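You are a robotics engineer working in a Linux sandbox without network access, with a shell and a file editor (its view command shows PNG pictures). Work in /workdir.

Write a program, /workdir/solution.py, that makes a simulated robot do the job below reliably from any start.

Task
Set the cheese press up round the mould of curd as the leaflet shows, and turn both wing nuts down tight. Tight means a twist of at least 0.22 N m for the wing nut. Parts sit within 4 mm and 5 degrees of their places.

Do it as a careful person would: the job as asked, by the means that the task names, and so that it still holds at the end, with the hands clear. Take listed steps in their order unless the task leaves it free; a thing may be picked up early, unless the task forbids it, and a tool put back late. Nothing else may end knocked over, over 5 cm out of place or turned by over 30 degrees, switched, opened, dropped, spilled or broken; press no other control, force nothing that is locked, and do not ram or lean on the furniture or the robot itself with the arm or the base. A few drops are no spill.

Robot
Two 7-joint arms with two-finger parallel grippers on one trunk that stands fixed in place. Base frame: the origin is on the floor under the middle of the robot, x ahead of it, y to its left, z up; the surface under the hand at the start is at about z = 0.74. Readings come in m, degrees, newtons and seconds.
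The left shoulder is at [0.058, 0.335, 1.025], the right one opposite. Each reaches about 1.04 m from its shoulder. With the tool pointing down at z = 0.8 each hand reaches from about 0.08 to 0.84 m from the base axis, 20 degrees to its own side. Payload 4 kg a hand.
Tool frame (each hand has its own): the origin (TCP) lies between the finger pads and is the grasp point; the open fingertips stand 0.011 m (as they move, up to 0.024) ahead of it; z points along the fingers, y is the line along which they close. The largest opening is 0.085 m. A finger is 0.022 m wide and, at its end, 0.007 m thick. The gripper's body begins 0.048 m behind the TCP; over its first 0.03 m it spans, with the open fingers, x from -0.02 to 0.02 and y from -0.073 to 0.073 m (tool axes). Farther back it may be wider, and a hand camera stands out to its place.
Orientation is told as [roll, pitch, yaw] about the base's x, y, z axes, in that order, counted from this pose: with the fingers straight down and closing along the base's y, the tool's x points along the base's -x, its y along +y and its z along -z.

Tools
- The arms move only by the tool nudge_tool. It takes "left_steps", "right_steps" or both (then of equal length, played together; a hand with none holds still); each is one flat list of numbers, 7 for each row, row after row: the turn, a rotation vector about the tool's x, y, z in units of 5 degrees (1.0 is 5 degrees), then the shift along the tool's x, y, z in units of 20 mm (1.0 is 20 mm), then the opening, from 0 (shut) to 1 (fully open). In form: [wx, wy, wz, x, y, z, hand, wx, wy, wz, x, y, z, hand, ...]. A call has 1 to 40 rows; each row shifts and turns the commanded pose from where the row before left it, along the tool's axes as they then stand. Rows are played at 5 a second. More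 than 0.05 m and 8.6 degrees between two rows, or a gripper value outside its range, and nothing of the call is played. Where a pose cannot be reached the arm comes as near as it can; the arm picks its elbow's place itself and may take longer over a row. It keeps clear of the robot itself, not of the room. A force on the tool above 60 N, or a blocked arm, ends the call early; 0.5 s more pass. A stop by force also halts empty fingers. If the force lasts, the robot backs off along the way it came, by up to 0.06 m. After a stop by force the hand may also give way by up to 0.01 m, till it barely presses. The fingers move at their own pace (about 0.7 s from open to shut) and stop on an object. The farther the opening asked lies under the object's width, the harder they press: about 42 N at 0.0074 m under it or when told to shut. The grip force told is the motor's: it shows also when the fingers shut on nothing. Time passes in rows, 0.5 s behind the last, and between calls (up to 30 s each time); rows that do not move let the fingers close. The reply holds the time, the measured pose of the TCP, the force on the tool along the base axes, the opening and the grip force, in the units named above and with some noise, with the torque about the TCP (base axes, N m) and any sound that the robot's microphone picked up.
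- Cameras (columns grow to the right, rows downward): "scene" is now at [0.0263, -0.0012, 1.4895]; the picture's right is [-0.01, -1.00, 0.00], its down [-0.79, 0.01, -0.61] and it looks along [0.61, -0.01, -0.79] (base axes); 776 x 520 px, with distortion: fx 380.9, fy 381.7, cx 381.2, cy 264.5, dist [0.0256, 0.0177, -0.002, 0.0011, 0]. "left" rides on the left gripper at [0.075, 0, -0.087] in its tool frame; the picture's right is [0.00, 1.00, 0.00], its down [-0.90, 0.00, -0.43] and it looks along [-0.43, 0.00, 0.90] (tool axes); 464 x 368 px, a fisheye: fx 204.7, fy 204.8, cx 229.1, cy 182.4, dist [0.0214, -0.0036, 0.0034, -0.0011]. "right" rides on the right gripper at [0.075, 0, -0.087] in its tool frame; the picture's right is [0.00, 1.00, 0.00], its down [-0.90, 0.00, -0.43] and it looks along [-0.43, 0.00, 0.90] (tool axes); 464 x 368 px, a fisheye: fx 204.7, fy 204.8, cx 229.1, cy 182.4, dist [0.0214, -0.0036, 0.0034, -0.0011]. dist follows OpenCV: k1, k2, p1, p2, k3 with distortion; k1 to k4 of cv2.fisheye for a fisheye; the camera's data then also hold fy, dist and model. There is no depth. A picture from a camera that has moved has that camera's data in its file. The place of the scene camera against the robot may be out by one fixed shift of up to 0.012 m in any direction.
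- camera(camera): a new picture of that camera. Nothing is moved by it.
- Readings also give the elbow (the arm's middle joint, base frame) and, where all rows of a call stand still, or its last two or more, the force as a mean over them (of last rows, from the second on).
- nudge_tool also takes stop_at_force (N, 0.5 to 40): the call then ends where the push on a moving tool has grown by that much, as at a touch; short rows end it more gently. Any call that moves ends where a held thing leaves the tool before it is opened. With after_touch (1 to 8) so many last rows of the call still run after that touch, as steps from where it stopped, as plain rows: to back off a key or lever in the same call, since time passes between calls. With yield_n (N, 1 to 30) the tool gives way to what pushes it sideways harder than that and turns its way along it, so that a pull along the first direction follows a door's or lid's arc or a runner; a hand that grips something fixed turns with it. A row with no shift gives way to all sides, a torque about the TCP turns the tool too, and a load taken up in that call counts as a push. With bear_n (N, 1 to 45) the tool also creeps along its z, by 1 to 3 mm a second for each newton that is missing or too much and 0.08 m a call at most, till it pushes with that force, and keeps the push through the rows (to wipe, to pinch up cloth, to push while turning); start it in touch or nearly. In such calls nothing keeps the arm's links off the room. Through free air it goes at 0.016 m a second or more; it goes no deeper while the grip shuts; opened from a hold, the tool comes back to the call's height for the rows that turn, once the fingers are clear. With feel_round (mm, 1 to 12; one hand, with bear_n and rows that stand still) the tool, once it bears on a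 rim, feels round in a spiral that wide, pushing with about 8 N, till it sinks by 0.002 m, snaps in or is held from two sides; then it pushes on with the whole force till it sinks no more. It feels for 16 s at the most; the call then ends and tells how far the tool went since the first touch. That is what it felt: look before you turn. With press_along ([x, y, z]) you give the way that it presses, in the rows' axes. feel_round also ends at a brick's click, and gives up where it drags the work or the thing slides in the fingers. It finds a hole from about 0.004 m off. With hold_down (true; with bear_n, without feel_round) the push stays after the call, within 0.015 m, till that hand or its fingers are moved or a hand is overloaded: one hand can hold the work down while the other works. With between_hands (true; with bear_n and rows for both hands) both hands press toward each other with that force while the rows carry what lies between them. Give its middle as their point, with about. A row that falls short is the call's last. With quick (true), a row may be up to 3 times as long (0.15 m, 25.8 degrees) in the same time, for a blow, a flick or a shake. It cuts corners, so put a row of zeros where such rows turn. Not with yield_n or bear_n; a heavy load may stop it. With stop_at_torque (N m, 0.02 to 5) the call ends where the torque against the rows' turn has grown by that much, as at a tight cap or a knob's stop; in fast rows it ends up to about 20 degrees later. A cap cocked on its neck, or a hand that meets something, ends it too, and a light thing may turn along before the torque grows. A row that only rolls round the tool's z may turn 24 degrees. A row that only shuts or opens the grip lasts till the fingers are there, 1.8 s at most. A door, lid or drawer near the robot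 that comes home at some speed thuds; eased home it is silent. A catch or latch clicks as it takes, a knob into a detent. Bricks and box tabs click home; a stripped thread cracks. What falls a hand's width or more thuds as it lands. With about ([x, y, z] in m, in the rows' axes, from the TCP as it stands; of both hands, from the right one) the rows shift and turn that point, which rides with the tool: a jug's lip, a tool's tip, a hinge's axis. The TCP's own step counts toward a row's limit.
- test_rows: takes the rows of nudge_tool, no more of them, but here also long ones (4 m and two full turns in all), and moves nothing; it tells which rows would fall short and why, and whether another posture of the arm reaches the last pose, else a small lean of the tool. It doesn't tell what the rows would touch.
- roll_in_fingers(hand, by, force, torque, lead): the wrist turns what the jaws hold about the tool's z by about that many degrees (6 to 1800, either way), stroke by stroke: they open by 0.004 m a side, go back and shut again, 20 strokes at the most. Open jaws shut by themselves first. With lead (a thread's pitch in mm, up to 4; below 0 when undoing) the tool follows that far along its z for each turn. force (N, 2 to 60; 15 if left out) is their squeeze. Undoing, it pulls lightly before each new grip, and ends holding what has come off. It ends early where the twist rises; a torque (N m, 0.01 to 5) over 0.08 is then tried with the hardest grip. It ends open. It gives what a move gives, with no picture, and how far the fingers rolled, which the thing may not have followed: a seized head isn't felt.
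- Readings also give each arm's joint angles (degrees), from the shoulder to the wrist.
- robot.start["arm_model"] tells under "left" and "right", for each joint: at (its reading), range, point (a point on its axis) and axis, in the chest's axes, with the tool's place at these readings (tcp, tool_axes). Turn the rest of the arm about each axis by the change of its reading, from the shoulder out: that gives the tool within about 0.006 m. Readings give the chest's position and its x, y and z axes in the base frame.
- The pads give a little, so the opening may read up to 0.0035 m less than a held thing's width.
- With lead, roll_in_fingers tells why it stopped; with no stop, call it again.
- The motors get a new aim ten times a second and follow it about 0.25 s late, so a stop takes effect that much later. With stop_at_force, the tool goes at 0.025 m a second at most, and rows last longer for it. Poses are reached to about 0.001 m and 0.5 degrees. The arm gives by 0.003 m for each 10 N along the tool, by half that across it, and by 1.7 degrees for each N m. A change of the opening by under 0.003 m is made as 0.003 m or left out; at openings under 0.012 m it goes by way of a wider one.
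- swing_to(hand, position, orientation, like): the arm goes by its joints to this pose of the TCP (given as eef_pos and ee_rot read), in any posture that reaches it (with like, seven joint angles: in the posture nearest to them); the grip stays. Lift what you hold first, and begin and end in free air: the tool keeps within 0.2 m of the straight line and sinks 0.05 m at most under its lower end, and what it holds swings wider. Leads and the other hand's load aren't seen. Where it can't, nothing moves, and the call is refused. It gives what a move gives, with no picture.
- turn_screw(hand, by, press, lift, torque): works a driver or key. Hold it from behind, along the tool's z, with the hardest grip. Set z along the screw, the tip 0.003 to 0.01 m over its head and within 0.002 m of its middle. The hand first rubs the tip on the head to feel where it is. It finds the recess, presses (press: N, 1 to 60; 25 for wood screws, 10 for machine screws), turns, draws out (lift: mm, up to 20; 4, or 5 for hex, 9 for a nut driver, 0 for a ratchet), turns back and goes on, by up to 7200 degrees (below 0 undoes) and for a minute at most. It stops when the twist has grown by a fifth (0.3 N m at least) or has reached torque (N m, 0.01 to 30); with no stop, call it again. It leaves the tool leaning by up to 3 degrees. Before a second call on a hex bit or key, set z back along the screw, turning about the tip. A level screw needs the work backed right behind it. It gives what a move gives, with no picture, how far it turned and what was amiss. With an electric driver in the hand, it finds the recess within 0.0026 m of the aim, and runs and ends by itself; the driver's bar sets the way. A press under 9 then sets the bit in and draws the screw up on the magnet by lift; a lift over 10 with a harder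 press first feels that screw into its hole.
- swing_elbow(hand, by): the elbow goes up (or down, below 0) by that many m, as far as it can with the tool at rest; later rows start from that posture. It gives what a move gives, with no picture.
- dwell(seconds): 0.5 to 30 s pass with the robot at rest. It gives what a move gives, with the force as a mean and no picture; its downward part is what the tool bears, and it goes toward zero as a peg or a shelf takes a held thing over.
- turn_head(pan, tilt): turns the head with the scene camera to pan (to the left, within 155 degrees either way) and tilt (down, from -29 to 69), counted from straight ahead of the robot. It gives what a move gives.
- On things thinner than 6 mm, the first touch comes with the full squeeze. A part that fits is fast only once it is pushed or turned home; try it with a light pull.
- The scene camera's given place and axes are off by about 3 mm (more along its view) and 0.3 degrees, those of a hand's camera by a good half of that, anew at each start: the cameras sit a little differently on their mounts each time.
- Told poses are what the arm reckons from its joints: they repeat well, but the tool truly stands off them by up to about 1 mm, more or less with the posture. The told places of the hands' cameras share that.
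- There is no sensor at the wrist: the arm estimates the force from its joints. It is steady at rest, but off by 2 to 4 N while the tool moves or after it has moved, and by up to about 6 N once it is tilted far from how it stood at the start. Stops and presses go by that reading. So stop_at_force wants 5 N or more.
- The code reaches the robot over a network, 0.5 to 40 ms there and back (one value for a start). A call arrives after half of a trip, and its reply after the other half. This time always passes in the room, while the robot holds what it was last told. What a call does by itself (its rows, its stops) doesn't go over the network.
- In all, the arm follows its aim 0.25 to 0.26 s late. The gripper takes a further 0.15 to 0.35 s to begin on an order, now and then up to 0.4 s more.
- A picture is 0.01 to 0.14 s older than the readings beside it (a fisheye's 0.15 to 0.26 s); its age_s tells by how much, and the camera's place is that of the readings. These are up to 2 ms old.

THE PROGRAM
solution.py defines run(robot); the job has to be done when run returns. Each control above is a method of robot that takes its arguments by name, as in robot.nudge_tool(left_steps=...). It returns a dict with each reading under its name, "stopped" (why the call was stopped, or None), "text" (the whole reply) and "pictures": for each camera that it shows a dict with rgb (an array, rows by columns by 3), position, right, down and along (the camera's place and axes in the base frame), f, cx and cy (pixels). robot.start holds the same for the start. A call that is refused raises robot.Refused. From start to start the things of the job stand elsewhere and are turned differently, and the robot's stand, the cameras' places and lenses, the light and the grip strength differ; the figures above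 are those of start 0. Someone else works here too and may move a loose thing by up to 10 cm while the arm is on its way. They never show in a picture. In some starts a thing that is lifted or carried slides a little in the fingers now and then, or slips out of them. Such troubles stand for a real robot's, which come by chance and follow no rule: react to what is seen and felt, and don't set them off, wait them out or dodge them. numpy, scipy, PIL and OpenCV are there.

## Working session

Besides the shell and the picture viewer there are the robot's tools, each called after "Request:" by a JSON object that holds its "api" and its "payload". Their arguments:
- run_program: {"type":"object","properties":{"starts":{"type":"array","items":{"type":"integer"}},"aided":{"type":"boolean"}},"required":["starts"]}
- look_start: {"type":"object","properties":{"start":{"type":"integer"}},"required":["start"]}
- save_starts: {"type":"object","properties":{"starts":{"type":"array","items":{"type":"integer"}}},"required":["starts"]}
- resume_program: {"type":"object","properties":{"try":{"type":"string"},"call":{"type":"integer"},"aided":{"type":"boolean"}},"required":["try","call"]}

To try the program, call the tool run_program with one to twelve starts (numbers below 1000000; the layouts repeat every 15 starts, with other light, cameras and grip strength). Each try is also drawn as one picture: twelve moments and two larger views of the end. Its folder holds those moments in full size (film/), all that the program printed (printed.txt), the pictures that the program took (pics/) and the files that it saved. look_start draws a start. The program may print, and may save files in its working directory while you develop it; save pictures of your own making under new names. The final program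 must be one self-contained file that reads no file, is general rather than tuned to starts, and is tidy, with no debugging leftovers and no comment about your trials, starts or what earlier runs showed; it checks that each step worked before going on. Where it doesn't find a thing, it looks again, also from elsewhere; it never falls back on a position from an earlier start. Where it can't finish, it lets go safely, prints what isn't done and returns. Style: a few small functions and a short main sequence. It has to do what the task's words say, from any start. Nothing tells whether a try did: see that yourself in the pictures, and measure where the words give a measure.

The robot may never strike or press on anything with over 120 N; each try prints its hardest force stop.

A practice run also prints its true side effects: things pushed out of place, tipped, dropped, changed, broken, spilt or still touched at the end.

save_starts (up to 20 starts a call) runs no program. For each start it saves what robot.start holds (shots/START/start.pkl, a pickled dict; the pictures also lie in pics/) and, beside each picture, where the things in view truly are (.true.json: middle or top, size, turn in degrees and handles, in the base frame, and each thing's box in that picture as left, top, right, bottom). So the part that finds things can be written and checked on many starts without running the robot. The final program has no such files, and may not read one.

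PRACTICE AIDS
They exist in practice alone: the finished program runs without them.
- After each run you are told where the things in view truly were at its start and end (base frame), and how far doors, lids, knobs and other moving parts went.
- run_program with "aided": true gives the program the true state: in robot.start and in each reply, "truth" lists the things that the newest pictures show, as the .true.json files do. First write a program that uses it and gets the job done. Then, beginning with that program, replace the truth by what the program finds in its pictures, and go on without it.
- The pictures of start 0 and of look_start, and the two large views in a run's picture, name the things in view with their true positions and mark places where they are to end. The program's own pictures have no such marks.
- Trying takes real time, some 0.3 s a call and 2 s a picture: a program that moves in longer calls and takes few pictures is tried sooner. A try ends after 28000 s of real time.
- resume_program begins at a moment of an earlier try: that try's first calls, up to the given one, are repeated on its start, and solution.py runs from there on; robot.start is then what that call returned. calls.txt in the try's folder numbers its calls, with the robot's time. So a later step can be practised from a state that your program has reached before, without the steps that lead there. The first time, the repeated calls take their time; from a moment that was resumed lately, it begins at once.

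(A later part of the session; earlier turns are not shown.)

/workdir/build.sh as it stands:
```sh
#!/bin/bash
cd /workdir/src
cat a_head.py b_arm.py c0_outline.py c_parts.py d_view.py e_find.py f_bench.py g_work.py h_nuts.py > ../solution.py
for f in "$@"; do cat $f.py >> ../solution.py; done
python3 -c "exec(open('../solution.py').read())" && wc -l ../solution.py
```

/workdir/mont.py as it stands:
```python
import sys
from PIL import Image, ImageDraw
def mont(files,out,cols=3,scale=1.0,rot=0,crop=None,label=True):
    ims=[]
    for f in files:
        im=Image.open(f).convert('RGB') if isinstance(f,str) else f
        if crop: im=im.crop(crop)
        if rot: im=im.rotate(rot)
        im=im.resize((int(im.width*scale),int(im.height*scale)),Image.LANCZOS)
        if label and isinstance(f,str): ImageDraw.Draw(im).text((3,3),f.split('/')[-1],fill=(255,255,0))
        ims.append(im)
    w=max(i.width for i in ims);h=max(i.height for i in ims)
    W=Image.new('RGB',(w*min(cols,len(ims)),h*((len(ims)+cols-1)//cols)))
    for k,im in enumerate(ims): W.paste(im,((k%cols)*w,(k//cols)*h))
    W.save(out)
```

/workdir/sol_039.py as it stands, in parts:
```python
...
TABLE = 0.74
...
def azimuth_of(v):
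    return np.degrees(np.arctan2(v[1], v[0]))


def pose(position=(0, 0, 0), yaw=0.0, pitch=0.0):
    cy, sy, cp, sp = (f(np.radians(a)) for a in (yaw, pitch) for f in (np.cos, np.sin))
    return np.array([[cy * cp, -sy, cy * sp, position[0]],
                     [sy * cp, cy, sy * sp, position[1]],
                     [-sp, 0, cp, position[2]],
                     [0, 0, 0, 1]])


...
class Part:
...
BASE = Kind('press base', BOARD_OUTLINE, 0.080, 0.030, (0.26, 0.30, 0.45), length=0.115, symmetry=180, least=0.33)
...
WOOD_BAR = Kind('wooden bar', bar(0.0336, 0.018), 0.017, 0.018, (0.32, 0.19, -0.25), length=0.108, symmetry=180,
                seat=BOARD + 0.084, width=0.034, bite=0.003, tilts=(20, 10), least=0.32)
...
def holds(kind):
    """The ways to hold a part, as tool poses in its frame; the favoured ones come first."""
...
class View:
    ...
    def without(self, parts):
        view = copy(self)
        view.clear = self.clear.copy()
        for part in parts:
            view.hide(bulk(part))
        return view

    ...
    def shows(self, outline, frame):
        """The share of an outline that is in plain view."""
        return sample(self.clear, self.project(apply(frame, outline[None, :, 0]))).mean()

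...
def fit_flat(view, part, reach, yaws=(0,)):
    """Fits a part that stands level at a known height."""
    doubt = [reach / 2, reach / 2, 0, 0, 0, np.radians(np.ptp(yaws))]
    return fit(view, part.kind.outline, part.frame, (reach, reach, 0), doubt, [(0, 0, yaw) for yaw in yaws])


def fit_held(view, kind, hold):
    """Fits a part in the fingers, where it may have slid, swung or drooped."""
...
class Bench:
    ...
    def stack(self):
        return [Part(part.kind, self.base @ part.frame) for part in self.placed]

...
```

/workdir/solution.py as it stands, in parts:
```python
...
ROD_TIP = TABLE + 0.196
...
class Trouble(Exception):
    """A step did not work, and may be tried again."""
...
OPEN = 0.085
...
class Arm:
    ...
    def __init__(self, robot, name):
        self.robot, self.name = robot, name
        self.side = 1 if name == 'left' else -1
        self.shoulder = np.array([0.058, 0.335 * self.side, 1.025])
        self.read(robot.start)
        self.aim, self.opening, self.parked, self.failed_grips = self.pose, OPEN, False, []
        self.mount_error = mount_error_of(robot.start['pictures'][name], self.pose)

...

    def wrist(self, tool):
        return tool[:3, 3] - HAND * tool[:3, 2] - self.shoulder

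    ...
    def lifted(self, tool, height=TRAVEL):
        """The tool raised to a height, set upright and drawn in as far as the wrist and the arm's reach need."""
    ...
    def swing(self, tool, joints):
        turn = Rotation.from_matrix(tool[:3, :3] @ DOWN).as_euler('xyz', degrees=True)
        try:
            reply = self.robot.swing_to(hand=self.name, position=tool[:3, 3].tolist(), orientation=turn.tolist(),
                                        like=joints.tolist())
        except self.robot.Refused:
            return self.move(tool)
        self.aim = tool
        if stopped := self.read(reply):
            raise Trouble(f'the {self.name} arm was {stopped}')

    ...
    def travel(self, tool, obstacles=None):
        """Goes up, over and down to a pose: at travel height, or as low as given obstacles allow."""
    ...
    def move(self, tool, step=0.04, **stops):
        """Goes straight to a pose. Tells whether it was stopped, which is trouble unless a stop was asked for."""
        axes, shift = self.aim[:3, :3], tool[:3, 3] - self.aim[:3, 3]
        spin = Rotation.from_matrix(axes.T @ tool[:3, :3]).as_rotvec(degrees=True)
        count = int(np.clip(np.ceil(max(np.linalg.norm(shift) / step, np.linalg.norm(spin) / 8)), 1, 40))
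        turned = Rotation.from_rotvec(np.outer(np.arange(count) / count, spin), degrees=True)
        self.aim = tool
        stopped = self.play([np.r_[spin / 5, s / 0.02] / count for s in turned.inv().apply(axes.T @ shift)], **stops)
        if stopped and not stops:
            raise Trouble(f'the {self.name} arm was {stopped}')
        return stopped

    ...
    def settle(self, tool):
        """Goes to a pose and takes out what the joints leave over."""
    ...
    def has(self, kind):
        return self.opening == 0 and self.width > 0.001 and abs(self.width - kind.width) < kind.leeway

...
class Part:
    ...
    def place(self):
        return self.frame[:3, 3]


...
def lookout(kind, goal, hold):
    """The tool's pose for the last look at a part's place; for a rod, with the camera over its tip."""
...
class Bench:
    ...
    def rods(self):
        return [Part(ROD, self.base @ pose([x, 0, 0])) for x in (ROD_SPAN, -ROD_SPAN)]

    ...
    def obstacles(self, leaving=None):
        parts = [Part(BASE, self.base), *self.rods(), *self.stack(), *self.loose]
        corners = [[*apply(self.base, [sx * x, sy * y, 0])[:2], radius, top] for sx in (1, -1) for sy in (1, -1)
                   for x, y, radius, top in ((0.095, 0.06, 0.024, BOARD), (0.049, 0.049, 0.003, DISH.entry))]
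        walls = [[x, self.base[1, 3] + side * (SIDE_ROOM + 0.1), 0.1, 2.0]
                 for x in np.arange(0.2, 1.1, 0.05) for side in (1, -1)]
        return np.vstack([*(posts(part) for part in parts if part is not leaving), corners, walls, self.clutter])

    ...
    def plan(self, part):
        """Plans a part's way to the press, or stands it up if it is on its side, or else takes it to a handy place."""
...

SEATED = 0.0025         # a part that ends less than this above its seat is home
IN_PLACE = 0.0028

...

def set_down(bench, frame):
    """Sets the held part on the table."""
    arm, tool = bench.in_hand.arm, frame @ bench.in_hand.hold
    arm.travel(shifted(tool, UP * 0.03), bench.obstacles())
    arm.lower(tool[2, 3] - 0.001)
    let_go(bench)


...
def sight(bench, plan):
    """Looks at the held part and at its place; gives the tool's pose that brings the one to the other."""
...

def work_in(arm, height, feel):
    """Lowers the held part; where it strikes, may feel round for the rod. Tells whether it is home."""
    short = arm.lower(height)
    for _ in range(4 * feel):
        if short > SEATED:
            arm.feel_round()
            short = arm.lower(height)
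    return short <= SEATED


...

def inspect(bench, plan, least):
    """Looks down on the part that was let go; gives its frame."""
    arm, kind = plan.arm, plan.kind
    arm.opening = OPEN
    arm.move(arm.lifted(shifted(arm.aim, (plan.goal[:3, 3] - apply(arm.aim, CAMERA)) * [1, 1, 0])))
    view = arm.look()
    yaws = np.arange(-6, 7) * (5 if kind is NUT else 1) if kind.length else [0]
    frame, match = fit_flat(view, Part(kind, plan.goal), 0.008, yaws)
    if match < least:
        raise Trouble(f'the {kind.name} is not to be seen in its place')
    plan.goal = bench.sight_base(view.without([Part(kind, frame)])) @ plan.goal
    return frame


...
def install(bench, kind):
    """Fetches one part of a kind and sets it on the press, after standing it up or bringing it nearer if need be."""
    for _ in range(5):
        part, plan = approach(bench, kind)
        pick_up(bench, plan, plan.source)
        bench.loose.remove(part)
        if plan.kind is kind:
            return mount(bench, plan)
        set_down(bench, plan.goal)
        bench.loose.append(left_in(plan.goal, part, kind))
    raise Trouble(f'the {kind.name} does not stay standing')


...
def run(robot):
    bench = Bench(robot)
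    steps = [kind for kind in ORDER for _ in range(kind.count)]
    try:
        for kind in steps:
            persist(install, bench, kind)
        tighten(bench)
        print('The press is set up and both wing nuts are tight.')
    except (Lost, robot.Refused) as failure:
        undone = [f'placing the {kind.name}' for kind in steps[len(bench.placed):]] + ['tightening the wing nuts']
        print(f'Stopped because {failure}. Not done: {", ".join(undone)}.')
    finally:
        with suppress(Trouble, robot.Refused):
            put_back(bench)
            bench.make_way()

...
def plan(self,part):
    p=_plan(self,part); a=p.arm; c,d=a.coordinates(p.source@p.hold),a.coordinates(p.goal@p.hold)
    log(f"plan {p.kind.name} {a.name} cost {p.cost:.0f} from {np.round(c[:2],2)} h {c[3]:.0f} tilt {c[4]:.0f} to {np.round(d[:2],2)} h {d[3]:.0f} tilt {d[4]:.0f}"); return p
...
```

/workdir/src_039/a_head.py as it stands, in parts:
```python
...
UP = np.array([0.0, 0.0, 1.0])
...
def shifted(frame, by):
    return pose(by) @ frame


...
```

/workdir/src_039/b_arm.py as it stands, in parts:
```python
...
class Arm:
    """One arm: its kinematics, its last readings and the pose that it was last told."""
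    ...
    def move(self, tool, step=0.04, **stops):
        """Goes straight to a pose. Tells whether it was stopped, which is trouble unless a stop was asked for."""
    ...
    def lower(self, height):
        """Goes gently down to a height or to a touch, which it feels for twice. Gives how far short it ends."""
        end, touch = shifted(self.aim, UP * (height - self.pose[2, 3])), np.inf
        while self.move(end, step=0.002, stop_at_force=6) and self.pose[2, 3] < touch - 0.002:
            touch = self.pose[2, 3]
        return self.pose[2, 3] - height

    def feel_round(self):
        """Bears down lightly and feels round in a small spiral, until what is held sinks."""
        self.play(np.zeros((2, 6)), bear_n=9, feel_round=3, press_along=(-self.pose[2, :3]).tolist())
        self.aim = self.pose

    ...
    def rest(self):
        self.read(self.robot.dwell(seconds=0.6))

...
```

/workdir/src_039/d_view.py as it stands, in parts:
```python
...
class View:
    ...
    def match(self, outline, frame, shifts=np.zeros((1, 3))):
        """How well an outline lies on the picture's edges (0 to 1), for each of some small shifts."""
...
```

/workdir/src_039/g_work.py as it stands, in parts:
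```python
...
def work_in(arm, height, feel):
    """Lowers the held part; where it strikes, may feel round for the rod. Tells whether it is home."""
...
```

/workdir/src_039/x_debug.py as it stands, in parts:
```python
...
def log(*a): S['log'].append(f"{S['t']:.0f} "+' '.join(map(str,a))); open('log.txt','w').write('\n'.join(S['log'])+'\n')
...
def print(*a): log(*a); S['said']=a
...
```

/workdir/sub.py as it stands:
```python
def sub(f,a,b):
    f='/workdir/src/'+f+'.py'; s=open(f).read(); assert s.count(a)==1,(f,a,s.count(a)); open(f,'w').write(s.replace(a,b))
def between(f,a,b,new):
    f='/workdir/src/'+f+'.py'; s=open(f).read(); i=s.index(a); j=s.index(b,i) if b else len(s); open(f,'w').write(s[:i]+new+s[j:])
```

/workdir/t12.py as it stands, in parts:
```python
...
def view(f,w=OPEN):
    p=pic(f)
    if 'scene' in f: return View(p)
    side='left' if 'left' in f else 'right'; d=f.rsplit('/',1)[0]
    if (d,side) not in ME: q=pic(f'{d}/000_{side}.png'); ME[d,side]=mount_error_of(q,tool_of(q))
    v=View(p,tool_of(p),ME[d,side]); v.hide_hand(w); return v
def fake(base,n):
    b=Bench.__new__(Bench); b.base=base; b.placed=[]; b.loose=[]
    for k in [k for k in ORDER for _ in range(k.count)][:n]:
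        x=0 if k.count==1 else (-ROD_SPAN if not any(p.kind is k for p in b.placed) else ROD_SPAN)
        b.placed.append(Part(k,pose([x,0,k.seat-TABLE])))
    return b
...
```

```bash
cd /workdir; grep -n -A40 "plan wooden" runs/040_start131/log.txt | cut -c1-330 | grep -v "call \['play', 'move', 'settle'" | head -34; cat >> t12.py <<'E'
if sys.argv[1]=='131':
    d='runs/039_start131/pics/'; base=pose([0.56,0,TABLE],-90)
    b=fake(base,4)
    hold=holds(WOOD_BAR)[0][0]
    for n in ['247_right','250_right','271_right']:
        v=view(d+n+'.png',0.033); held,m=fit_held(v,WOOD_BAR,hold)
        nominal=v.tool@np.linalg.inv(hold)
        print(n,'match',round(m,2),'in nominal frame',(np.linalg.inv(nominal)@held)[:3,3]*1000,Rotation.from_matrix((np.linalg.inv(nominal)@held)[:3,:3]).as_rotvec(degrees=True))
        v2=v.without([Part(WOOD_BAR,held)]).without(b.stack()); print('  shows',v2.shows(BASE.outline,base))
        f,mm=fit_flat(v2,Part(BASE,base),0.007,np.arange(-3,3.1)); print('  base',f[:3,3],azimuth_of(f[:,0]),mm)
E
python t12.py 131 sol_039.py
```

```text
65:327 plan wooden bar right cost 0 from [0.35 0.14] h 93 tilt 10 to [ 0.56 -0.  ] h 90 tilt 10
66-342    v21 find wooden bar  0.60 [0.355 0.145] err [ 0.1 -0.2  0. ] truetilt 0 yaw -0.2
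67-352    lower pick_up short 0.2 F [-1.1  1.  -0.7] w 0.0545 xy [355.5 143.2]
68-354       call ['play', 'grip', 'pick_up', 'install'] [0.3556 0.1432 0.7682] F [-1.2  0.6 -0.4] M [-0.02 -0.11 -0.01] w 0.034 bar ([0.356, 0.145, 0.749], -86.0, 0, [0.74, 0.758]) base ([0.56, 0.0, 0.838], -90.0) 
69-355       call ['play', 'move', 'rise', 'pick_up'] [0.3553 0.1432 0.8082] F [-1.2 -0.4 -1.9] M [-0.02 -0.07 -0.12] w 0.034 bar ([0.356, 0.145, 0.789], -86.0, 0, [0.78, 0.798]) base ([0.56, 0.0, 0.838], -90.0) 
70-357       call ['play', 'move', 'rise', 'pick_up'] [0.3552 0.1422 1.0309] F [-1.1 -0.2 -2.1] M [ 0.01 -0.15 -0.17] w 0.034 bar ([0.356, 0.144, 1.009], -86.0, 0, [1.0, 1.018]) base ([0.56, 0.0, 0.838], -90.0) 
71-358       call ['swing', 'travel', 'insert', 'deliver'] [0.534  0.0293 1.0301] F [-1.7  0.7 -0.9] M [-0.27 -0.02 -0.04] w 0.034 bar ([0.534, 0.031, 1.008], -90.0, 0, [0.999, 1.018]) base ([0.56, 0.0, 0.838], -90.0) 
72-359       call ['play', 'move', 'travel', 'insert'] [0.5337 0.0298 1.03  ] F [-1.6  0.8 -0.9] M [-0.28 -0.01 -0.03] w 0.034 bar ([0.534, 0.031, 1.008], -90.0, 0, [0.999, 1.018]) base ([0.56, 0.0, 0.838], -90.0) 
73-360       call ['rest', 'look', 'sight', 'insert'] [0.5337 0.0298 1.0301] F [-1.6  0.9 -0.9] M [-0.29 -0.02 -0.04] w 0.034 bar ([0.534, 0.031, 1.008], -90.0, 0, [0.999, 1.018]) base ([0.56, 0.0, 0.838], -90.0) 
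74-360    v22 held wooden bar m 0.53 vis 0.66 moved [ 0.1 -1.  -0.1] tilt 1.0 err [-0.2 -0.4  3.1] truetilt 0 yaw -0.1
75-360    v22 sight_base press base m 0.74 vis 0.29 moved [-0.9 -0.1  0. ] tilt 0.0 err [0.5 0.4 0. ] truetilt 0 yaw 0.3
76-360    v22 tip rod m 0.00 vis 0.00 moved [0. 0. 0.] tilt 0.0 err [0.1 0.4]
77-362       call ['play', 'move', 'insert', 'deliver'] [0.5324 0.0316 0.9759] F [-0.6 -0.9 -1.2] M [0.   0.01 0.04] w 0.034 bar ([0.533, 0.034, 0.955], -89.0, 1, [0.944, 0.966]) base ([0.56, 0.0, 0.838], -90.0) 
78-363       call ['rest', 'look', 'sight', 'insert'] [0.5324 0.0316 0.9754] F [-1.  -0.9 -1.1] M [-0.07 -0.03  0.04] w 0.034 bar ([0.533, 0.034, 0.954], -89.0, 1, [0.943, 0.965]) base ([0.56, 0.0, 0.838], -90.0) 
79-363    v23 held wooden bar m 0.59 vis 0.69 moved [ 0.7 -0.2 -3. ] tilt 1.6 err [ 0.  -0.7 -0.4] truetilt 1 yaw -0.3
80-363    v23 sight_base press base m 0.74 vis 0.48 moved [-0.3  0.4  0. ] tilt 0.0 err [0.2 0.8 0. ] truetilt 0 yaw 0.2
81-363    v23 tip rod m 0.46 vis 1.00 moved [ 0.9 -0.8  0. ] tilt 0.0 err [ 0.7 -0. ]
82-364       call ['play', 'move', 'insert', 'deliver'] [ 0.5601 -0.0002  0.9785] F [-2.7  0.2 -0.6] M [-0.1  -0.25  0.01] w 0.034 bar ([0.561, 0.001, 0.957], -90.0, 1, [0.947, 0.967]) base ([0.56, 0.0, 0.838], -90.0) 
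87-376       call ['play', 'move', 'lower', 'lower'] [ 0.56   -0.0024  0.8865] F [-0.6  0.1 -1.3] M [-0.05 -0.22 -0.01] w 0.034 bar ([0.561, -0.001, 0.865], -90.0, 0, [0.855, 0.874]) base ([0.56, 0.0, 0.838], -90.0) 
88-376    lower work_in short 0.6 F [-0.6  0.1 -1.3] w 0.034 xy [560.   -2.4]
89-381    v24 inspect wooden bar m 0.50 vis 1.00 moved [ 0.4 -1.1  0. ] tilt 0.0 err [-0.4  0.7  0. ] truetilt 0 yaw 0.3
90-381    v24 sight_base press base m 0.74 vis 0.87 moved [-0.1 -0.3  0. ] tilt 0.0 err [0.1 0.5 0. ] truetilt 0 yaw 0.0
91-381 PLACED wooden bar [ -0.8  -0.5 114. ]
92-381 plan spring left cost 1 from [0.35 0.34] h 105 tilt 25 to [0.56 0.09] h -105 tilt 25
93-400    v25 find spring  0.62 [0.35  0.338] err [-0.5  0.7  0. ] truetilt 0
94-405    lower pick_up short 0.1 F [0.5 0.3 1.2] w 0.0388 xy [350.7 333.5]
95-422 SOUND heard: thud
96-422 STOP stopped (left hand): the held thing left the tool; the comma [0.5146, 0.1732, 1.0301]
97-423 Trying again: the left arm was stopped (left hand): the held thing left the tool; the commanded pose is now the measured one.
98-425 plan spring left cost 0 from [ 0.68 -0.04] h -0 tilt 25 to [0.56 0.09] h -105 tilt 25
99-435    v26 find spring  0.62 [ 0.686 -0.036] 
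100-440    lower pick_up short 1.4 F [-0.2  0.8  3.5] w 0.0388 xy [681.3 -36.7]
101-455    v27 held spring m 0.53 vis 0.93 moved [ 0.6  0.8 -0.1] tilt 1.1 
102-455    v27 sight_base press base m 0.75 vis 0.83 moved [ 0.4 -1.4  0. ] tilt 0.0 
247_right match 0.58 in nominal frame [ 3.309 -0.091 -0.788] [-0.011 -9.596  0.072]
  shows 0.28719905
  base [0.56  0.001 0.74 ] -89.85016667766453 0.7365893
250_right match 0.61 in nominal frame [ 2.664  0.022 -0.215] [ -0.042 -11.102   0.288]
  shows 0.4997459
  base [0.56  0.001 0.74 ] -89.78235614016039 0.7404429
271_right match 0.58 in nominal frame [ 0.888 -0.52  -0.226] [ 0.022 -3.791 -0.244]
  shows 0.5066964
  base [0.555 0.    0.74 ] -89.15744401305949 0.21622495
```

```bash
cd /workdir; cat > src/x_probe.py <<'E'

def run(robot):
    arm=Arm.__new__(Arm); arm.robot,arm.name,arm.side=robot,'right',-1
    arm.shoulder=np.array([0.058,-0.335,1.025]); arm.read(robot.start); arm.aim=arm.pose; arm.opening=0
    robot.camera(camera='scene')
    _r=Arm.read
    def read(self,reply):
        r=_r(self,reply); T={t['name']:t for t in reply.get('truth') or []}
        b,p=T.get('wooden pressing bar'),T.get('cheese press base')
        print(reply['time_s'],self.pose[:3,3],'F',self.force,'M',self.moment,'w',self.width,'bar',b and (b['centre'],b['yaw'],b['tilt'],b['foot_top_z']),'base',p and (p['centre'],p['yaw'],p['tilt']),(r or '')[20:130])
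        return r
    Arm.read=read
    arm.rest()
    print(work_in(arm,0.8865,True))
    robot.camera(camera='right'); robot.camera(camera='scene')
E
./build.sh x_lib x_probe
```

```text
1397 ../solution.py
```

Request:
{"api": "resume_program", "payload": {"try": "039_start131", "call": 218, "aided": true}}

```text
start 131: the program ran to its end; ended at 387 s after 7 calls; force stops 0; side effects: cp low is still touched; picture: runs/041_start131/film.png
truly, at the start (base frame, m): whey dish middle [0.625, 0.237, 0.75], turned -95.0 degrees; cheese mould middle [0.663, -0.197, 0.77], turned -76.0 degrees; yellow pressing disc middle [0.471, 0.185, 0.755], turned -103.0 degrees; red pusher block middle [0.429, -0.068, 0.758], turned -133.0 degrees; wooden pressing bar middle [0.355, 0.145, 0.749], turned -86.0 degrees; metal top bar middle [0.432, -0.225, 0.745], turned 85.0 degrees; spring middle [0.35, 0.337, 0.756], turned 87.0 degrees; brass collar middle [0.65, 0.436, 0.744], turned -138.0 degrees; spring middle [0.685, -0.037, 0.756], turned 79.0 degrees; brass collar middle [0.513, -0.381, 0.744], turned -62.0 degrees; wing nut middle [0.468, 0.342, 0.748], turned -139.0 degrees; wing nut middle [0.553, -0.279, 0.748], turned 18.0 degrees; cheese press base middle [0.56, 0.0, 0.838], turned -90.0 degrees; leaflet middle [0.837, 0.4, 0.873], turned -90.0 degrees
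truly, at the end (base frame, m): whey dish middle [0.561, 0.0, 0.78], turned 103.0 degrees; cheese mould middle [0.56, 0.0, 0.804], turned 17.0 degrees; yellow pressing disc middle [0.56, 0.0, 0.823], turned -118.0 degrees; red pusher block middle [0.56, 0.0, 0.836], turned -146.0 degrees; wooden pressing bar middle [0.56, 0.0, 0.864], turned -90.0 degrees; metal top bar middle [0.432, -0.225, 0.745], turned 85.0 degrees; spring middle [0.35, 0.337, 0.756], turned 87.0 degrees; brass collar middle [0.65, 0.436, 0.744], turned -138.0 degrees; spring middle [0.685, -0.037, 0.756], turned 79.0 degrees; brass collar middle [0.513, -0.381, 0.744], turned -62.0 degrees; wing nut middle [0.468, 0.342, 0.748], turned -139.0 degrees; wing nut middle [0.553, -0.279, 0.748], turned 18.0 degrees; cheese press base middle [0.56, 0.0, 0.838], turned -90.0 degrees
376.1 [ 0.56   -0.      0.9698] F [-2.8 -0.8 -2. ] M [ 0.01 -0.45 -0.09] w 0.034 bar ([0.56, 0.001, 0.947], -90.0, 0, [0.937, 0.957]) base ([0.56, 0.0, 0.838], -90.0, 0) 
380.8 [0.5598 0.0002 0.9311] F [-1.2 -1.1 -1.2] M [-0.22 -0.1  -0.01] w 0.034 bar ([0.56, 0.001, 0.908], -90.0, 1, [0.898, 0.918]) base ([0.56, 0.0, 0.838], -90.0, 0) ight hand): the force on the tool changed by as much as was asked; the commanded pose now lies on the row's li
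384.1 [0.5603 0.     0.9066] F [-1.3 -3.9 -1.1] M [0.07 0.04 0.02] w 0.034 bar ([0.561, 0.001, 0.884], -90.0, 0, [0.874, 0.893]) base ([0.56, 0.0, 0.838], -90.0, 0) ight hand): the force on the tool changed by as much as was asked; the commanded pose now lies on the row's li
386.8 [0.5598 0.0014 0.8889] F [-0.9 -0.4  0.7] M [-0.01 -0.04 -0.03] w 0.034 bar ([0.56, 0.0, 0.864], -90.0, 2, [0.85, 0.877]) base ([0.56, 0.0, 0.838], -90.0, 0) 
True
```

```bash
cd /workdir; cat > src/x_probe.py <<'E'

def run(robot):
    arm=Arm.__new__(Arm); arm.robot,arm.name,arm.side=robot,'right',-1
    arm.shoulder=np.array([0.058,-0.335,1.025]); arm.opening=0
    _r=Arm.read
    def read(self,reply):
        r=_r(self,reply); T={t['name']:t for t in reply.get('truth') or []}
        b,p=T.get('wooden pressing bar'),T.get('cheese press base')
        print(reply['time_s'],self.pose[:3,3],'F',self.force,'M',self.moment,'w',self.width,'bar',b and (b['centre'],b['yaw'],b['tilt'],b['foot_top_z']),'base',p and (p['centre'],p['yaw'],p['tilt']),(r or '')[30:130])
        return r
    Arm.read=read
    arm.read(robot.start); arm.aim=arm.pose
    robot.camera(camera='scene')
    arm.rest()
    for _ in range(4):
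        arm.feel_round(); arm.lower(0.8865)
    arm.move(shifted(arm.aim,UP*(0.9785-arm.aim[2,3])),step=0.004)
    robot.camera(camera='right')
E
./build.sh x_lib x_probe
```

```text
1400 ../solution.py
```

Request:
{"api": "resume_program", "payload": {"try": "039_start131", "call": 220, "aided": true}}

```text
start 131: the program ran to its end; ended at 448 s after 14 calls; force stops 0; side effects: cp low is still touched; picture: runs/042_start131/film.png
truly, at the start (base frame, m): whey dish middle [0.625, 0.237, 0.75], turned -95.0 degrees; cheese mould middle [0.663, -0.197, 0.77], turned -76.0 degrees; yellow pressing disc middle [0.471, 0.185, 0.755], turned -103.0 degrees; red pusher block middle [0.429, -0.068, 0.758], turned -133.0 degrees; wooden pressing bar middle [0.355, 0.145, 0.749], turned -86.0 degrees; metal top bar middle [0.432, -0.225, 0.745], turned 85.0 degrees; spring middle [0.35, 0.337, 0.756], turned 87.0 degrees; brass collar middle [0.65, 0.436, 0.744], turned -138.0 degrees; spring middle [0.685, -0.037, 0.756], turned 79.0 degrees; brass collar middle [0.513, -0.381, 0.744], turned -62.0 degrees; wing nut middle [0.468, 0.342, 0.748], turned -139.0 degrees; wing nut middle [0.553, -0.279, 0.748], turned 18.0 degrees; cheese press base middle [0.56, 0.0, 0.838], turned -90.0 degrees; leaflet middle [0.837, 0.4, 0.873], turned -90.0 degrees
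truly, at the end (base frame, m): whey dish middle [0.557, -0.001, 0.78], turned 107.0 degrees; cheese mould middle [0.556, -0.001, 0.804], turned 20.0 degrees; yellow pressing disc middle [0.556, -0.001, 0.823], turned -115.0 degrees; red pusher block middle [0.556, -0.002, 0.836], turned -142.0 degrees; wooden pressing bar middle [0.556, -0.004, 0.957], turned -85.0 degrees; metal top bar middle [0.432, -0.225, 0.745], turned 85.0 degrees; spring middle [0.35, 0.337, 0.756], turned 87.0 degrees; brass collar middle [0.65, 0.436, 0.744], turned -138.0 degrees; spring middle [0.685, -0.037, 0.756], turned 79.0 degrees; brass collar middle [0.513, -0.381, 0.744], turned -62.0 degrees; wing nut middle [0.468, 0.342, 0.748], turned -139.0 degrees; wing nut middle [0.553, -0.279, 0.748], turned 18.0 degrees; cheese press base middle [0.556, -0.002, 0.838], turned -86.0 degrees
56   -0.0021  0.886 ] F [-1.7  1.5  0.1] M [-0.05 -0.17 -0.08] w 0.034 bar ([0.56, -0.001, 0.863], -90.0, 0, [0.854, 0.872]) base ([0.56, 0.0, 0.838], -90.0, 0) 
394.4 [ 0.5595 -0.0028  0.8857] F [-1.1 -0.3  1.1] M [-0.12  0.11 -0.04] w 0.034 bar ([0.56, -0.002, 0.863], -89.0, 0, [0.853, 0.872]) base ([0.56, -0.001, 0.838], -90.0, 0)  it sank and bears again, or is held from two sides; the commanded pose is now the measured one
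395.1 [ 0.5594 -0.0024  0.886 ] F [-0.8  0.5 -1.1] M [-0.16  0.05 -0.04] w 0.034 bar ([0.56, -0.001, 0.863], -89.0, 0, [0.854, 0.873]) base ([0.56, -0.001, 0.838], -90.0, 0) 
412.2 [ 0.5587 -0.0017  0.8849] F [-7.7  0.2  8.5] M [-0.17 -0.19 -0.52] w 0.034 bar ([0.559, -0.001, 0.863], -88.0, 0, [0.854, 0.872]) base ([0.559, -0.001, 0.838], -89.0, 0) 
413.2 [ 0.5586 -0.0022  0.885 ] F [-1.9  1.4 -0.3] M [-0.17 -0.05 -0.35] w 0.034 bar ([0.559, -0.001, 0.863], -88.0, 0, [0.854, 0.872]) base ([0.559, -0.001, 0.838], -89.0, 0)  the force on the tool changed by as much as was asked; the commanded pose now lies on the row's lin
413.9 [ 0.5586 -0.002   0.8851] F [-3.4  2.1 -0.4] M [-0.12  0.06 -0.42] w 0.034 bar ([0.559, -0.001, 0.863], -88.0, 0, [0.853, 0.873]) base ([0.559, -0.001, 0.838], -89.0, 0) 
431.0 [ 0.5571 -0.0024  0.8842] F [-9.7 -4.6  7.9] M [ 0.   -0.02 -0.68] w 0.0344 bar ([0.557, -0.001, 0.863], -86.0, 0, [0.853, 0.873]) base ([0.557, -0.001, 0.838], -87.0, 0) 
431.9 [ 0.5574 -0.0023  0.8844] F [-1.9 -0.9  1.2] M [ 0.27 -0.1  -0.08] w 0.0344 bar ([0.558, -0.001, 0.863], -86.0, 0, [0.853, 0.873]) base ([0.557, -0.001, 0.838], -87.0, 0)  the force on the tool changed by as much as was asked; the commanded pose now lies on the row's lin
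433.6 [ 0.5566 -0.0025  0.886 ] F [-2.7 -0.4 -1.3] M [-0.01  0.01 -0.23] w 0.0344 bar ([0.557, -0.001, 0.865], -86.0, 0, [0.855, 0.874]) base ([0.557, -0.001, 0.838], -87.0, 0) 
441.6 [ 0.556  -0.0044  0.8841] F [-2.3 -0.6  1. ] M [-0.18  0.06 -0.2 ] w 0.0344 bar ([0.556, -0.003, 0.863], -86.0, 0, [0.854, 0.872]) base ([0.556, -0.002, 0.838], -86.0, 0)  it sank and bears again, or is held from two sides; the commanded pose is now the measured one
442.5 [ 0.556  -0.0039  0.8863] F [-4.3 -0.7 -1.7] M [-0.03 -0.13 -0.38] w 0.0344 bar ([0.556, -0.002, 0.865], -86.0, 0, [0.856, 0.874]) base ([0.556, -0.002, 0.838], -86.0, 0) 
448.0 [ 0.5557 -0.0058  0.9781] F [-1.7 -0.3 -1. ] M [-0.1  -0.27 -0.03] w 0.034 bar ([0.556, -0.004, 0.957], -85.0, 0, [0.948, 0.966]) base ([0.556, -0.002, 0.838], -86.0, 0)
```

```bash
cd /workdir; grep camera runs/039_start132/calls.txt | tail -16 | tr '\n' ';'; echo; ls runs/039_start132/pics | grep png | sort -n | tail -14 | tr '\n' ' '; echo;  grep camera runs/039_start133/calls.txt | tail -6 | tr '\n' ';'; python - <<'E'
import glob
from mont import mont
fs=sorted(glob.glob('/workdir/runs/039_start132/pics/*.png'),key=lambda f:int(f.split('/')[-1].split('_')[0]))[-10:]
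mont(fs,'/workdir/pics/m.png',5,scale=1.3,crop=(110,80,350,300))
E
```

```text
375 626.8 s camera;404 682.8 s camera;414 701.5 s camera;417 704.2 s camera;431 719.6 s camera;439 736.1 s camera;468 793.5 s camera;477 808.9 s camera;480 811.8 s camera;493 826.4 s camera;501 841.5 s camera;596 1000.4 s camera;695 1153.1 s camera;837 1486.8 s camera;1372 2221.9 s camera;1397 2256.6 s camera;
460_right.png 464_right.png 478_right.png 486_left.png 517_left.png 526_left.png 529_left.png 543_left.png 551_right.png 649_left.png 751_left.png 898_right.png 1440_left.png 1466_right.png 
504 843.6 s camera;607 1004.4 s camera;696 1144.5 s camera;780 1353.4 s camera;832 1477.2 s camera;860 1512.8 s camera;
```

View /workdir/pics/m.png

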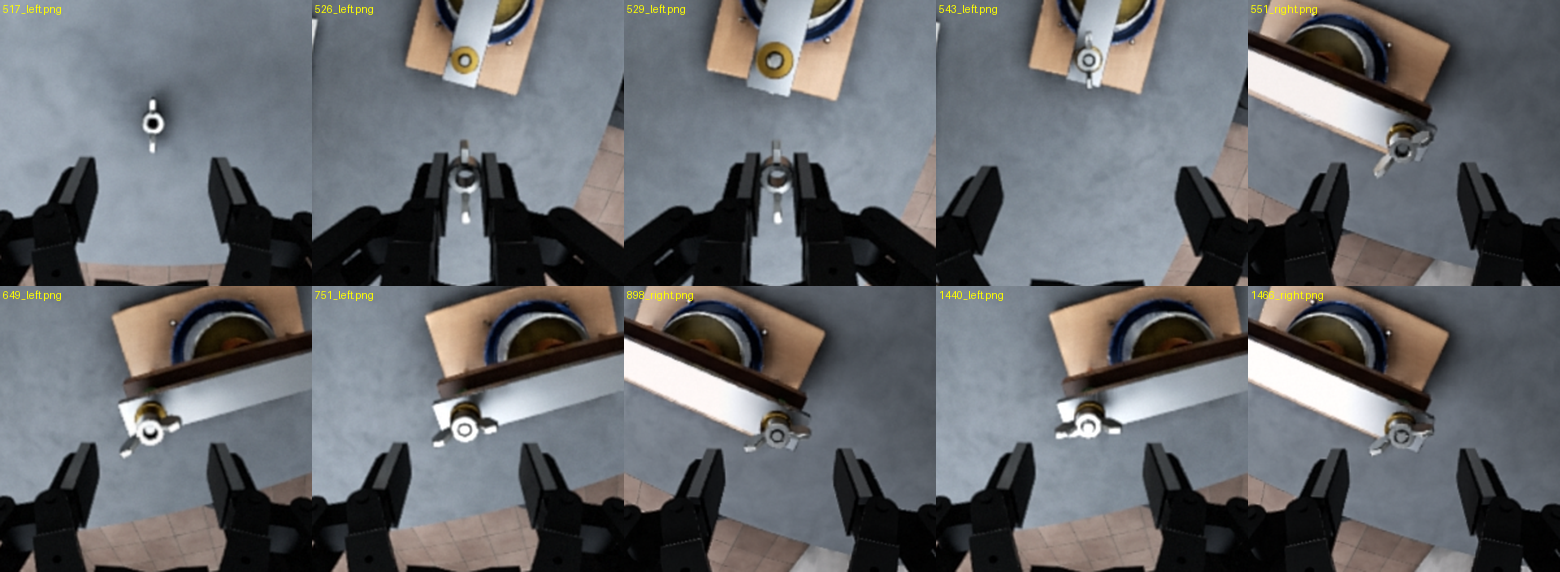

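```bash
cd /workdir; cat > ed15.py <<'E'
from sub import *
# stops that were not asked for
sub('b_arm','''        self.aim, self.opening, self.parked, self.failed_grips = self.pose, OPEN, False, []
''','''        self.aim, self.opening, self.parked, self.failed_grips, self.knocks = self.pose, OPEN, False, [], 0
''')
sub('b_arm','''    def wrist(self, tool):''','''    def complain(self, stopped):
        """A stop that was not asked for is trouble; but an arm does not go on running into things."""
        self.knocks += 'left the tool' not in stopped
        raise (Lost if self.knocks > 2 else Trouble)(f'the {self.name} arm was {stopped.split(";")[0]}')

    def wrist(self, tool):''')
sub('b_arm','''        if stopped := self.read(reply):
            raise Trouble(f'the {self.name} arm was {stopped}')''','''        if stopped := self.read(reply):
            self.complain(stopped)''')
sub('b_arm','''        if stopped and not stops:
            raise Trouble(f'the {self.name} arm was {stopped}')''','''        if stopped and not stops:
            self.complain(stopped)''')
sub('h_nuts','with suppress(Trouble, robot.Refused):','with suppress(Trouble, Lost, robot.Refused):')
# put back over the top
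sub('g_work','''def set_down(bench, frame):
    """Sets the held part on the table."""
    arm, tool = bench.in_hand.arm, frame @ bench.in_hand.hold
    arm.travel(shifted(tool, UP * 0.03), bench.obstacles())
''','''def set_down(bench, frame, obstacles=None):
    """Sets the held part on the table; with obstacles given, it goes there by a low way past them."""
    arm, tool = bench.in_hand.arm, frame @ bench.in_hand.hold
    arm.travel(shifted(tool, UP * 0.03), obstacles)
''')
sub('g_work','''        set_down(bench, plan.goal)
''','''        set_down(bench, plan.goal, bench.obstacles())
''')
between('g_work','def work_in(','def inspect(','''def work_in(arm, kind, height):
    """Lowers the held part; where it strikes on a rod, feels round for it. Tells whether it is home."""
    home = np.clip(0.4 * (kind.entry - kind.seat), *SEATED)
    short = arm.lower(height)
    for _ in range(3 * (kind.entry == ROD_TIP)):
        if short > home:
            arm.feel_round()
            short = arm.lower(height)
    return short <= home


def insert(bench, plan):
    """Brings the held part into its place. Each try begins well above it, clear of the rods."""
    arm, kind = plan.arm, plan.kind
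    depth = kind.entry - kind.seat
    for _ in range(4):
        arm.travel(arm.lifted(lookout(kind, plan.goal, plan.hold)))
        tool = sight(bench, plan)
        arm.move(lookout(kind, plan.goal, np.linalg.inv(plan.goal) @ tool), step=0.015)
        tool = sight(bench, plan)
        arm.move(shifted(tool, UP * (depth + 0.012)), step=0.015)
        arm.settle(shifted(tool, UP * (depth + 0.005)))
        home = work_in(arm, kind, tool[2, 3] + 0.001)
        if not arm.has(kind):
            raise Trouble(f'the {kind.name} slipped out of the fingers')
        if home:
            return
        arm.move(shifted(arm.aim, UP * (tool[2, 3] + depth + 0.025 - arm.aim[2, 3])), step=0.004)
    raise Trouble(f'the {kind.name} does not go into its place')


''')
sub('g_work','''SEATED = 0.0025         # a part that ends less than this above its seat is home
''','''SEATED = 0.0025, 0.008  # how far above its seat a part may seem to end: in a shallow place, and in a deep one
''')
E
python ed15.py; ./build.sh; awk 'length>120{print FILENAME": "FNR}' solution.py; cat src/x_tight.py; sed -n 825,840p runs/039_start132/calls.txt | tr '\n' ';'; grep -h "lower work_in" runs/0[23]*/log.txt | awk '{print int($5+0.5)}' | sort -n | uniq -c | tr '\n' ';'
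```

```text
1363 ../solution.py

MOUNT={'left': [0.0004216083020781126, -0.0003374268361167104, 0.002066237949416966, 0.0008140678935189175, 0.0011680232352043354, -0.0010527383953338456], 'right': [0.0005628115554174813, 0.0023688301760500367, -0.002242892921920443, 0.00128495654753723, 0.0007891959308079847, -0.002016305510083]}
PLACED=[('whey dish', [[-0.9999981063350925, 0.00194610540018241, 0.0, 0.0007984253398771388], [-0.0019461054001824092, -0.9999981063350928, 0.0, 0.0001148306977897251], [0.0, 0.0, 1.0, 0.030000000000000027], [0.0, 0.0, 0.0, 1.0]]), ('cheese mould', [[0.9999988412624647, 0.0015223251056847218, 0.0, 0.0008496140238006961], [-0.0015223251056847218, 0.999998841262465, 0.0, 0.00021035107228351002], [0.0, 0.0, 0.9999999999999998, 0.03399999999999992], [0.0, 0.0, 0.0, 1.0]]), ('pressing disc', [[0.003433840355299924, 0.9999941043528283, 0.0, 0.00022747806284811878], [-0.9999941043528279, 0.0034338403552999254, 0.0, 0.00012441319415101848], [0.0, 0.0, 1.0, 0.06800000000000006], [0.0, 0.0, 0.0, 1.0]]), ('pusher block', [[0.004286524160912439, 0.9999908128131066, 0.0, 8.724413463807174e-05], [-0.9999908128131066, 0.004286524160912439, 0.0, -0.00010684512211933672], [0.0, 0.0, 0.9999999999999998, 0.07800000000000007], [0.0, 0.0, 0.0, 1.0]]), ('wooden bar', [[0.9999514857351613, -0.009850186599426344, 0.0, 0.0010171878858822522], [0.009850186599426342, 0.9999514857351615, 0.0, -0.0008743200181884347], [0.0, 0.0, 1.0, 0.11399999999999999], [0.0, 0.0, 0.0, 1.0]]), ('spring', [[-0.9656562215869061, 0.2598231354412083, 0.0, 0.08986422595372989], [-0.2598231354412083, -0.9656562215869061, 0.0, 0.0006003124254755354], [0.0, 0.0, 1.0000000000000002, 0.13200000000000012], [0.0, 0.0, 0.0, 1.0]]), ('spring', [[0.9999972399648086, 0.002349481382169556, 0.0, -0.08757673907072139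], [-0.002349481382169556, 0.9999972399648089, 0.0, 0.0004387838309700687], [0.0, 0.0, 1.0, 0.13200000000000012], [0.0, 0.0, 0.0, 1.0]]), ('metal bar', [[0.9999981004703812, -0.0019491166279802438, 0.0, -0.001003627841630439], [0.001949116627980244, 0.9999981004703811, 0.0, -1.732943857513103e-05], [0.0, 0.0, 1.0, 0.16400000000000015], [0.0, 0.0, 0.0, 1.0]]), ('brass collar', [[-0.2588712106315765, 0.9659118470679099, 0.0, 0.08884080800877314], [-0.9659118470679101, -0.2588712106315765, 0.0, -0.000120662462403609], [0.0, 0.0, 1.0, 0.17400000000000015], [0.0, 0.0, 0.0, 1.0]]), ('brass collar', [[-0.49574403161771186, 0.8684686840153863, 0.0, -0.0877846463634452], [-0.8684686840153863, -0.49574403161771174, 0.0, 0.00035547887739051376], [0.0, 0.0, 1.0, 0.17400000000000015], [0.0, 0.0, 0.0, 1.0]]), ('wing nut', [[-0.9765772939842133, 0.21516688610116425, -0.0, 0.0877698812344874], [-0.21516688610116425, -0.9765772939842133, -0.0, -0.00014438561628893343], [-0.0, 0.0, 1.0, 0.19000000000000017], [0.0, 0.0, 0.0, 1.0]]), ('wing nut', [[0.9947806158024034, -0.10203688756420921, 0.0, -0.08821460527075212], [0.10203688756420921, 0.9947806158024034, 0.0, -0.0008494019606437586], [-0.0, 0.0, 1.0, 0.19000000000000006], [0.0, 0.0, 0.0, 1.0]])]
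B0=[[0.011209667315109148, -0.9999371697055186, 0.0, 0.7100842912013468], [0.9999371697055187, 0.011209667315109148, 0.0, -0.05042982620669141], [0.0, 0.0, 0.9999999999999997, 0.74], [0.0, 0.0, 0.0, 1.0]]

def mount_error_of(p,t): return np.array(MOUNT[p])
class Rb:
    def __init__(s,r): s.r=r; s.start=dict(r.start); s.start['pictures']={'left':'left','right':'right'}
    def __getattr__(s,k): return getattr(s.r,k)
LIMIT=1e9
def true_yaw(bench,nut):
    p=apply(bench.base,nut.place); t=min([t for t in S['last'] if t['name']=='wing nut'],key=lambda t:np.linalg.norm(t['centre']-p))
    nut.frame=pose(nut.place,t['yaw']-azimuth_of(bench.base[:,0]))
def loosen(bench,nut,n,last):
    arm,middle=straddle(bench,nut); true_yaw(bench,nut)
    for k in range(n):
        w=100-(100-turned(bench.base@nut.frame,middle))%180
        take_hold(arm,middle,w,TIGHTENING); arm.roll(-100-turned(arm.aim,middle) if k<n-1 else -last,8); arm.grip(CLEAR); true_yaw(bench,nut)
    log('LOOSE',nut_truth(arm)); arm.rise()
def run(robot):
    bench=Bench(Rb(robot)); S['bench']=bench; S['kind']='nut'; KN={k.name:k for k in KINDS}; rng=np.random.default_rng(2)
    bench.base=np.array(B0); bench.placed=[Part(KN[n],np.array(f)) for n,f in PLACED]
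    a=bench.arms[0]; bench.arms[1].parked=True; a.grip(CLEAR); a.rise()
    nuts=[p for p in bench.placed if p.kind is NUT]
    for nut in nuts: true_yaw(bench,nut)
    for k in range(3):
        for nut in nuts: loosen(bench,nut,2,rng.uniform(40,170))
        for turn in range(7):
            if persist(turn_nut,bench,nuts[(turn+1)%2],TIGHTENING)<30 and turn: break
        log('ROUND DONE',[(t['centre'],t['yaw']) for t in S['last'] if t['name'] in('wing nut','cheese press base')])
825 1468.1 s nudge_tool;826 1469.2 s dwell;827 1469.9 s nudge_tool;828 1471.0 s nudge_tool;829 1472.0 s nudge_tool;830 1474.8 s swing_to;831 1477.2 s swing_to;832 1477.9 s nudge_tool;833 1480.8 s swing_to;834 1483.8 s swing_to;835 1485.7 s nudge_tool;836 1486.8 s dwell;837 1486.8 s camera;838 1488.6 s nudge_tool;839 1489.3 s nudge_tool;840 1490.0 s nudge_tool;      1 -5;      2 -2;     23 -1;    438 0;    119 1;     20 2;      2 3;      5 4;     10 5;      9 6;      4 7;      5 8;      2 9;      1 10;      1 11;      1 14;      1 22;      2 31;      3 32;      1 34;      2 38;      1 40;      1 50;      1 53;      1 55;      4 56;      3 57;      1 58;      1 69;      2 80;      6 81;      1 82;      1 84;
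```

```bash
cd /workdir; python - <<'E'
import glob,re
for f in sorted(glob.glob('runs/0[23]*/log.txt')):
    L=open(f).read().split('\n'); kind=None; seq=[]
    for l in L:
        m=re.match(r'\d+ plan (.*?) (left|right) cost',l)
        if m: kind=m.group(1); seq=[]
        m=re.search(r'lower work_in short (\S+)',l)
        if m: seq.append(m.group(1))
        if ' feel ' in l: seq.append('f')
        if ('PLACED' in l or 'Trying' in l) and any(s!='f' and float(s)>2.5 for s in seq): print(f.split('/')[1],kind,' '.join(seq),'|',l[:60]); seq=[]
E
```

```text
020_start12 metal bar 30.8 f 6.8 f -1.2 | 518 PLACED metal bar [ -0.9   0.5 164. ]
020_start2 wooden bar 84.1 f 3.0 f 1.9 | 357 PLACED wooden bar [ -0.2  -0.9 114. ]
020_start2 wing nut 4.3 f -0.3 | 852 PLACED wing nut [-90.3  -0.6 190. ]
020_start3 metal bar 9.1 f 0.7 | 623 PLACED metal bar [ -0.4  -0.6 164. ]
020_start36 wooden bar 80.3 f -0.1 | 377 PLACED wooden bar [ -0.6   0.1 114. ]
020_start36 metal bar 6.7 f -1.2 | 743 PLACED metal bar [ -1.2  -0.4 164. ]
020_start38 wooden bar 9.3 f -0.8 | 351 PLACED wooden bar [  0.6   0.9 114. ]
020_start38 metal bar 7.5 f -0.5 | 536 PLACED metal bar [ -0.6   0.3 164. ]
020_start40 metal bar 6.4 f -1.0 | 469 PLACED metal bar [  0.   -1.3 164. ]
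020_start41 wooden bar 80.7 f 0.3 | 466 PLACED wooden bar [ -1.   -0.6 114. ]
020_start43 wing nut 4.4 f -2.4 | 801 PLACED wing nut [-87.4  -0.6 190. ]
020_start44 wing nut 4.6 f 1.3 | 713 PLACED wing nut [ 87.1  -0.3 190. ]
020_start5 wooden bar 56.4 f -0.7 | 328 PLACED wooden bar [ -0.7  -0.5 114. ]
020_start5 metal bar 31.8 f -0.5 | 491 PLACED metal bar [ -2.   -0.3 164. ]
020_start5 wing nut 4.6 f -1.2 | 814 PLACED wing nut [ 86.4  -0.2 190. ]
022_start11 wooden bar 11.0 f -0.8 | 379 PLACED wooden bar [ -1.    0.8 114. ]
022_start11 metal bar 6.2 f -1.2 | 569 PLACED metal bar [ -0.1   1.1 164. ]
022_start12 wooden bar 56.3 f -1.0 | 309 PLACED wooden bar [ -0.6  -0.5 114. ]
022_start12 metal bar 6.2 f -1.5 | 491 PLACED metal bar [ -0.8   0.3 164. ]
022_start2 wooden bar 80.2 f 0.0 | 424 PLACED wooden bar [ -0.9  -1.3 114. ]
022_start3 spring 39.6 f 0.3 | 495 PLACED spring [-88.5  -0.2 132. ]
022_start3 metal bar 9.8 f 1.7 | 560 PLACED metal bar [ -0.6  -0.8 164. ]
022_start38 wing nut 4.6 f -1.8 | 788 PLACED wing nut [-87.6   0.2 190. ]
022_start4 wooden bar 55.9 f -1.7 | 304 PLACED wooden bar [ -0.6  -0.4 114. ]
022_start4 metal bar 6.0 f -0.6 | 478 PLACED metal bar [ -1.2   0.2 164. ]
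022_start46 metal bar 7.5 f -0.5 | 481 PLACED metal bar [ -0.3   0.7 164. ]
022_start47 wooden bar 81.1 f -0.1 | 294 PLACED wooden bar [ -1.2  -0.9 114. ]
022_start47 metal bar 7.5 f -0.5 | 595 PLACED metal bar [  0.4   0.  164. ]
022_start52 wooden bar 57.5 f -0.3 | 363 PLACED wooden bar [ -0.6  -0.2 114. ]
026_start10 wooden bar 55.6 f -1.0 | 385 PLACED wooden bar [  1.5  -0.2 114. ]
026_start10 metal bar 31.5 f 13.8 f -0.8 | 545 PLACED metal bar [ -1.    0.2 164. ]
026_start13 brass collar 21.9 f -1.1 | 582 PLACED brass collar [ 89.   -0.5 174. ]
026_start27 wooden bar 81.1 f -0.5 | 325 PLACED wooden bar [ -0.9  -0.6 114. ]
026_start27 metal bar 32.2 f -0.3 | 668 PLACED metal bar [ -0.1  -0.4 164. ]
026_start27 wing nut 5.0 f -2.2 | 1112 PLACED wing nut [-87.7  -0.3 190. ]
026_start29 wing nut 4.3 f -1.4 | 704 PLACED wing nut [ 87.4  -0.3 190. ]
026_start3 metal bar 33.5 f 1.3 | 580 PLACED metal bar [ -0.6  -1.3 164. ]
026_start31 wooden bar 55.4 f -1.1 | 348 PLACED wooden bar [ -1.1   0.6 114. ]
026_start32 wooden bar 81.3 f 1.1 | 311 PLACED wooden bar [ -0.3  -1.2 114. ]
026_start32 spring 37.8 f -6.1 | 389 PLACED spring [ 84.8  -1.2 132. ]
026_start32 metal bar 6.9 f -1.0 | 495 PLACED metal bar [  1.1   0.1 164. ]
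026_start33 wooden bar 57.3 f -0.6 | 327 PLACED wooden bar [  1.2   0.4 114. ]
026_start33 metal bar 8.3 f 0.1 | 580 PLACED metal bar [ -1.5  -0.6 164. ]
026_start33 wing nut 4.4 f -1.9 | 1022 PLACED wing nut [-87.5  -0.2 190. ]
026_start4 wing nut 4.9 f -1.1 | 853 PLACED wing nut [ 87.5  -1.2 190. ]
026_start47 wooden bar 81.2 f 0.9 | 331 PLACED wooden bar [ -0.7  -1.1 114. ]
026_start47 metal bar 7.4 f -0.3 | 516 PLACED metal bar [  0.4   0.1 164. ]
030_start105 wooden bar 4.8 f -1.3 | 339 PLACED wooden bar [ -0.4  -0.1 114. ]
030_start110 wooden bar 69.3 f 57.1 f 0.2 | 331 PLACED wooden bar [ -0.8  -0.2 114. ]
030_start110 metal bar 6.1 f -1.3 | 527 PLACED metal bar [ -0.    0.7 164. ]
030_start110 wing nut 4.8 f -1.8 | 1301 PLACED wing nut [-88.9   0.5 190. ]
032_start55 wooden bar 56.8 f -0.5 | 329 PLACED wooden bar [ -0.5  -1.1 114. ]
032_start55 metal bar 31.2 f 0.3 | 484 PLACED metal bar [  1.  -0. 164.]
032_start55 wing nut 3.2 f 0.4 | 801 PLACED wing nut [-89.4   0.  190. ]
032_start56 wing nut 4.1 f 0.6 | 860 PLACED wing nut [-87.8  -0.4 190. ]
032_start57 wooden bar 49.9 f -0.1 | 356 PLACED wooden bar [  0.4  -0.5 114. ]
032_start57 metal bar 6.1 f -0.9 | 525 PLACED metal bar [ -0.9   0.8 164. ]
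032_start58 metal bar 6.0 f -0.5 | 662 PLACED metal bar [ -1.6   0.7 164. ]
032_start59 wing nut 5.7 f -0.4 | 1092 PLACED wing nut [-88.5  -0.4 190. ]
032_start60 wing nut 4.7 f 2.0 | 673 PLACED wing nut [ 88.   -1.2 190. ]
032_start63 wooden bar 81.1 f -0.0 | 376 PLACED wooden bar [  1.2   0.3 114. ]
032_start63 spring 38.2 f -0.2 | 457 PLACED spring [ 88.   -1.1 132. ]
032_start63 metal bar 6.1 f -0.4 | 596 PLACED metal bar [  0.4   0.7 164. ]
032_start63 wing nut 4.8 f -1.9 | 1154 PLACED wing nut [-86.8  -0.5 190. ]
032_start65 wooden bar 53.1 f -0.5 | 418 PLACED wooden bar [  1.   -0.9 114. ]
032_start69 wing nut 4.7 f -1.6 | 1166 PLACED wing nut [-87.8  -0.6 190. ]
032_start80 wooden bar 81.7 f 0.9 | 321 PLACED wooden bar [ -1.5  -0.5 114. ]
032_start80 metal bar 7.6 f -0.5 | 492 PLACED metal bar [ -1.7  -0.8 164. ]
```

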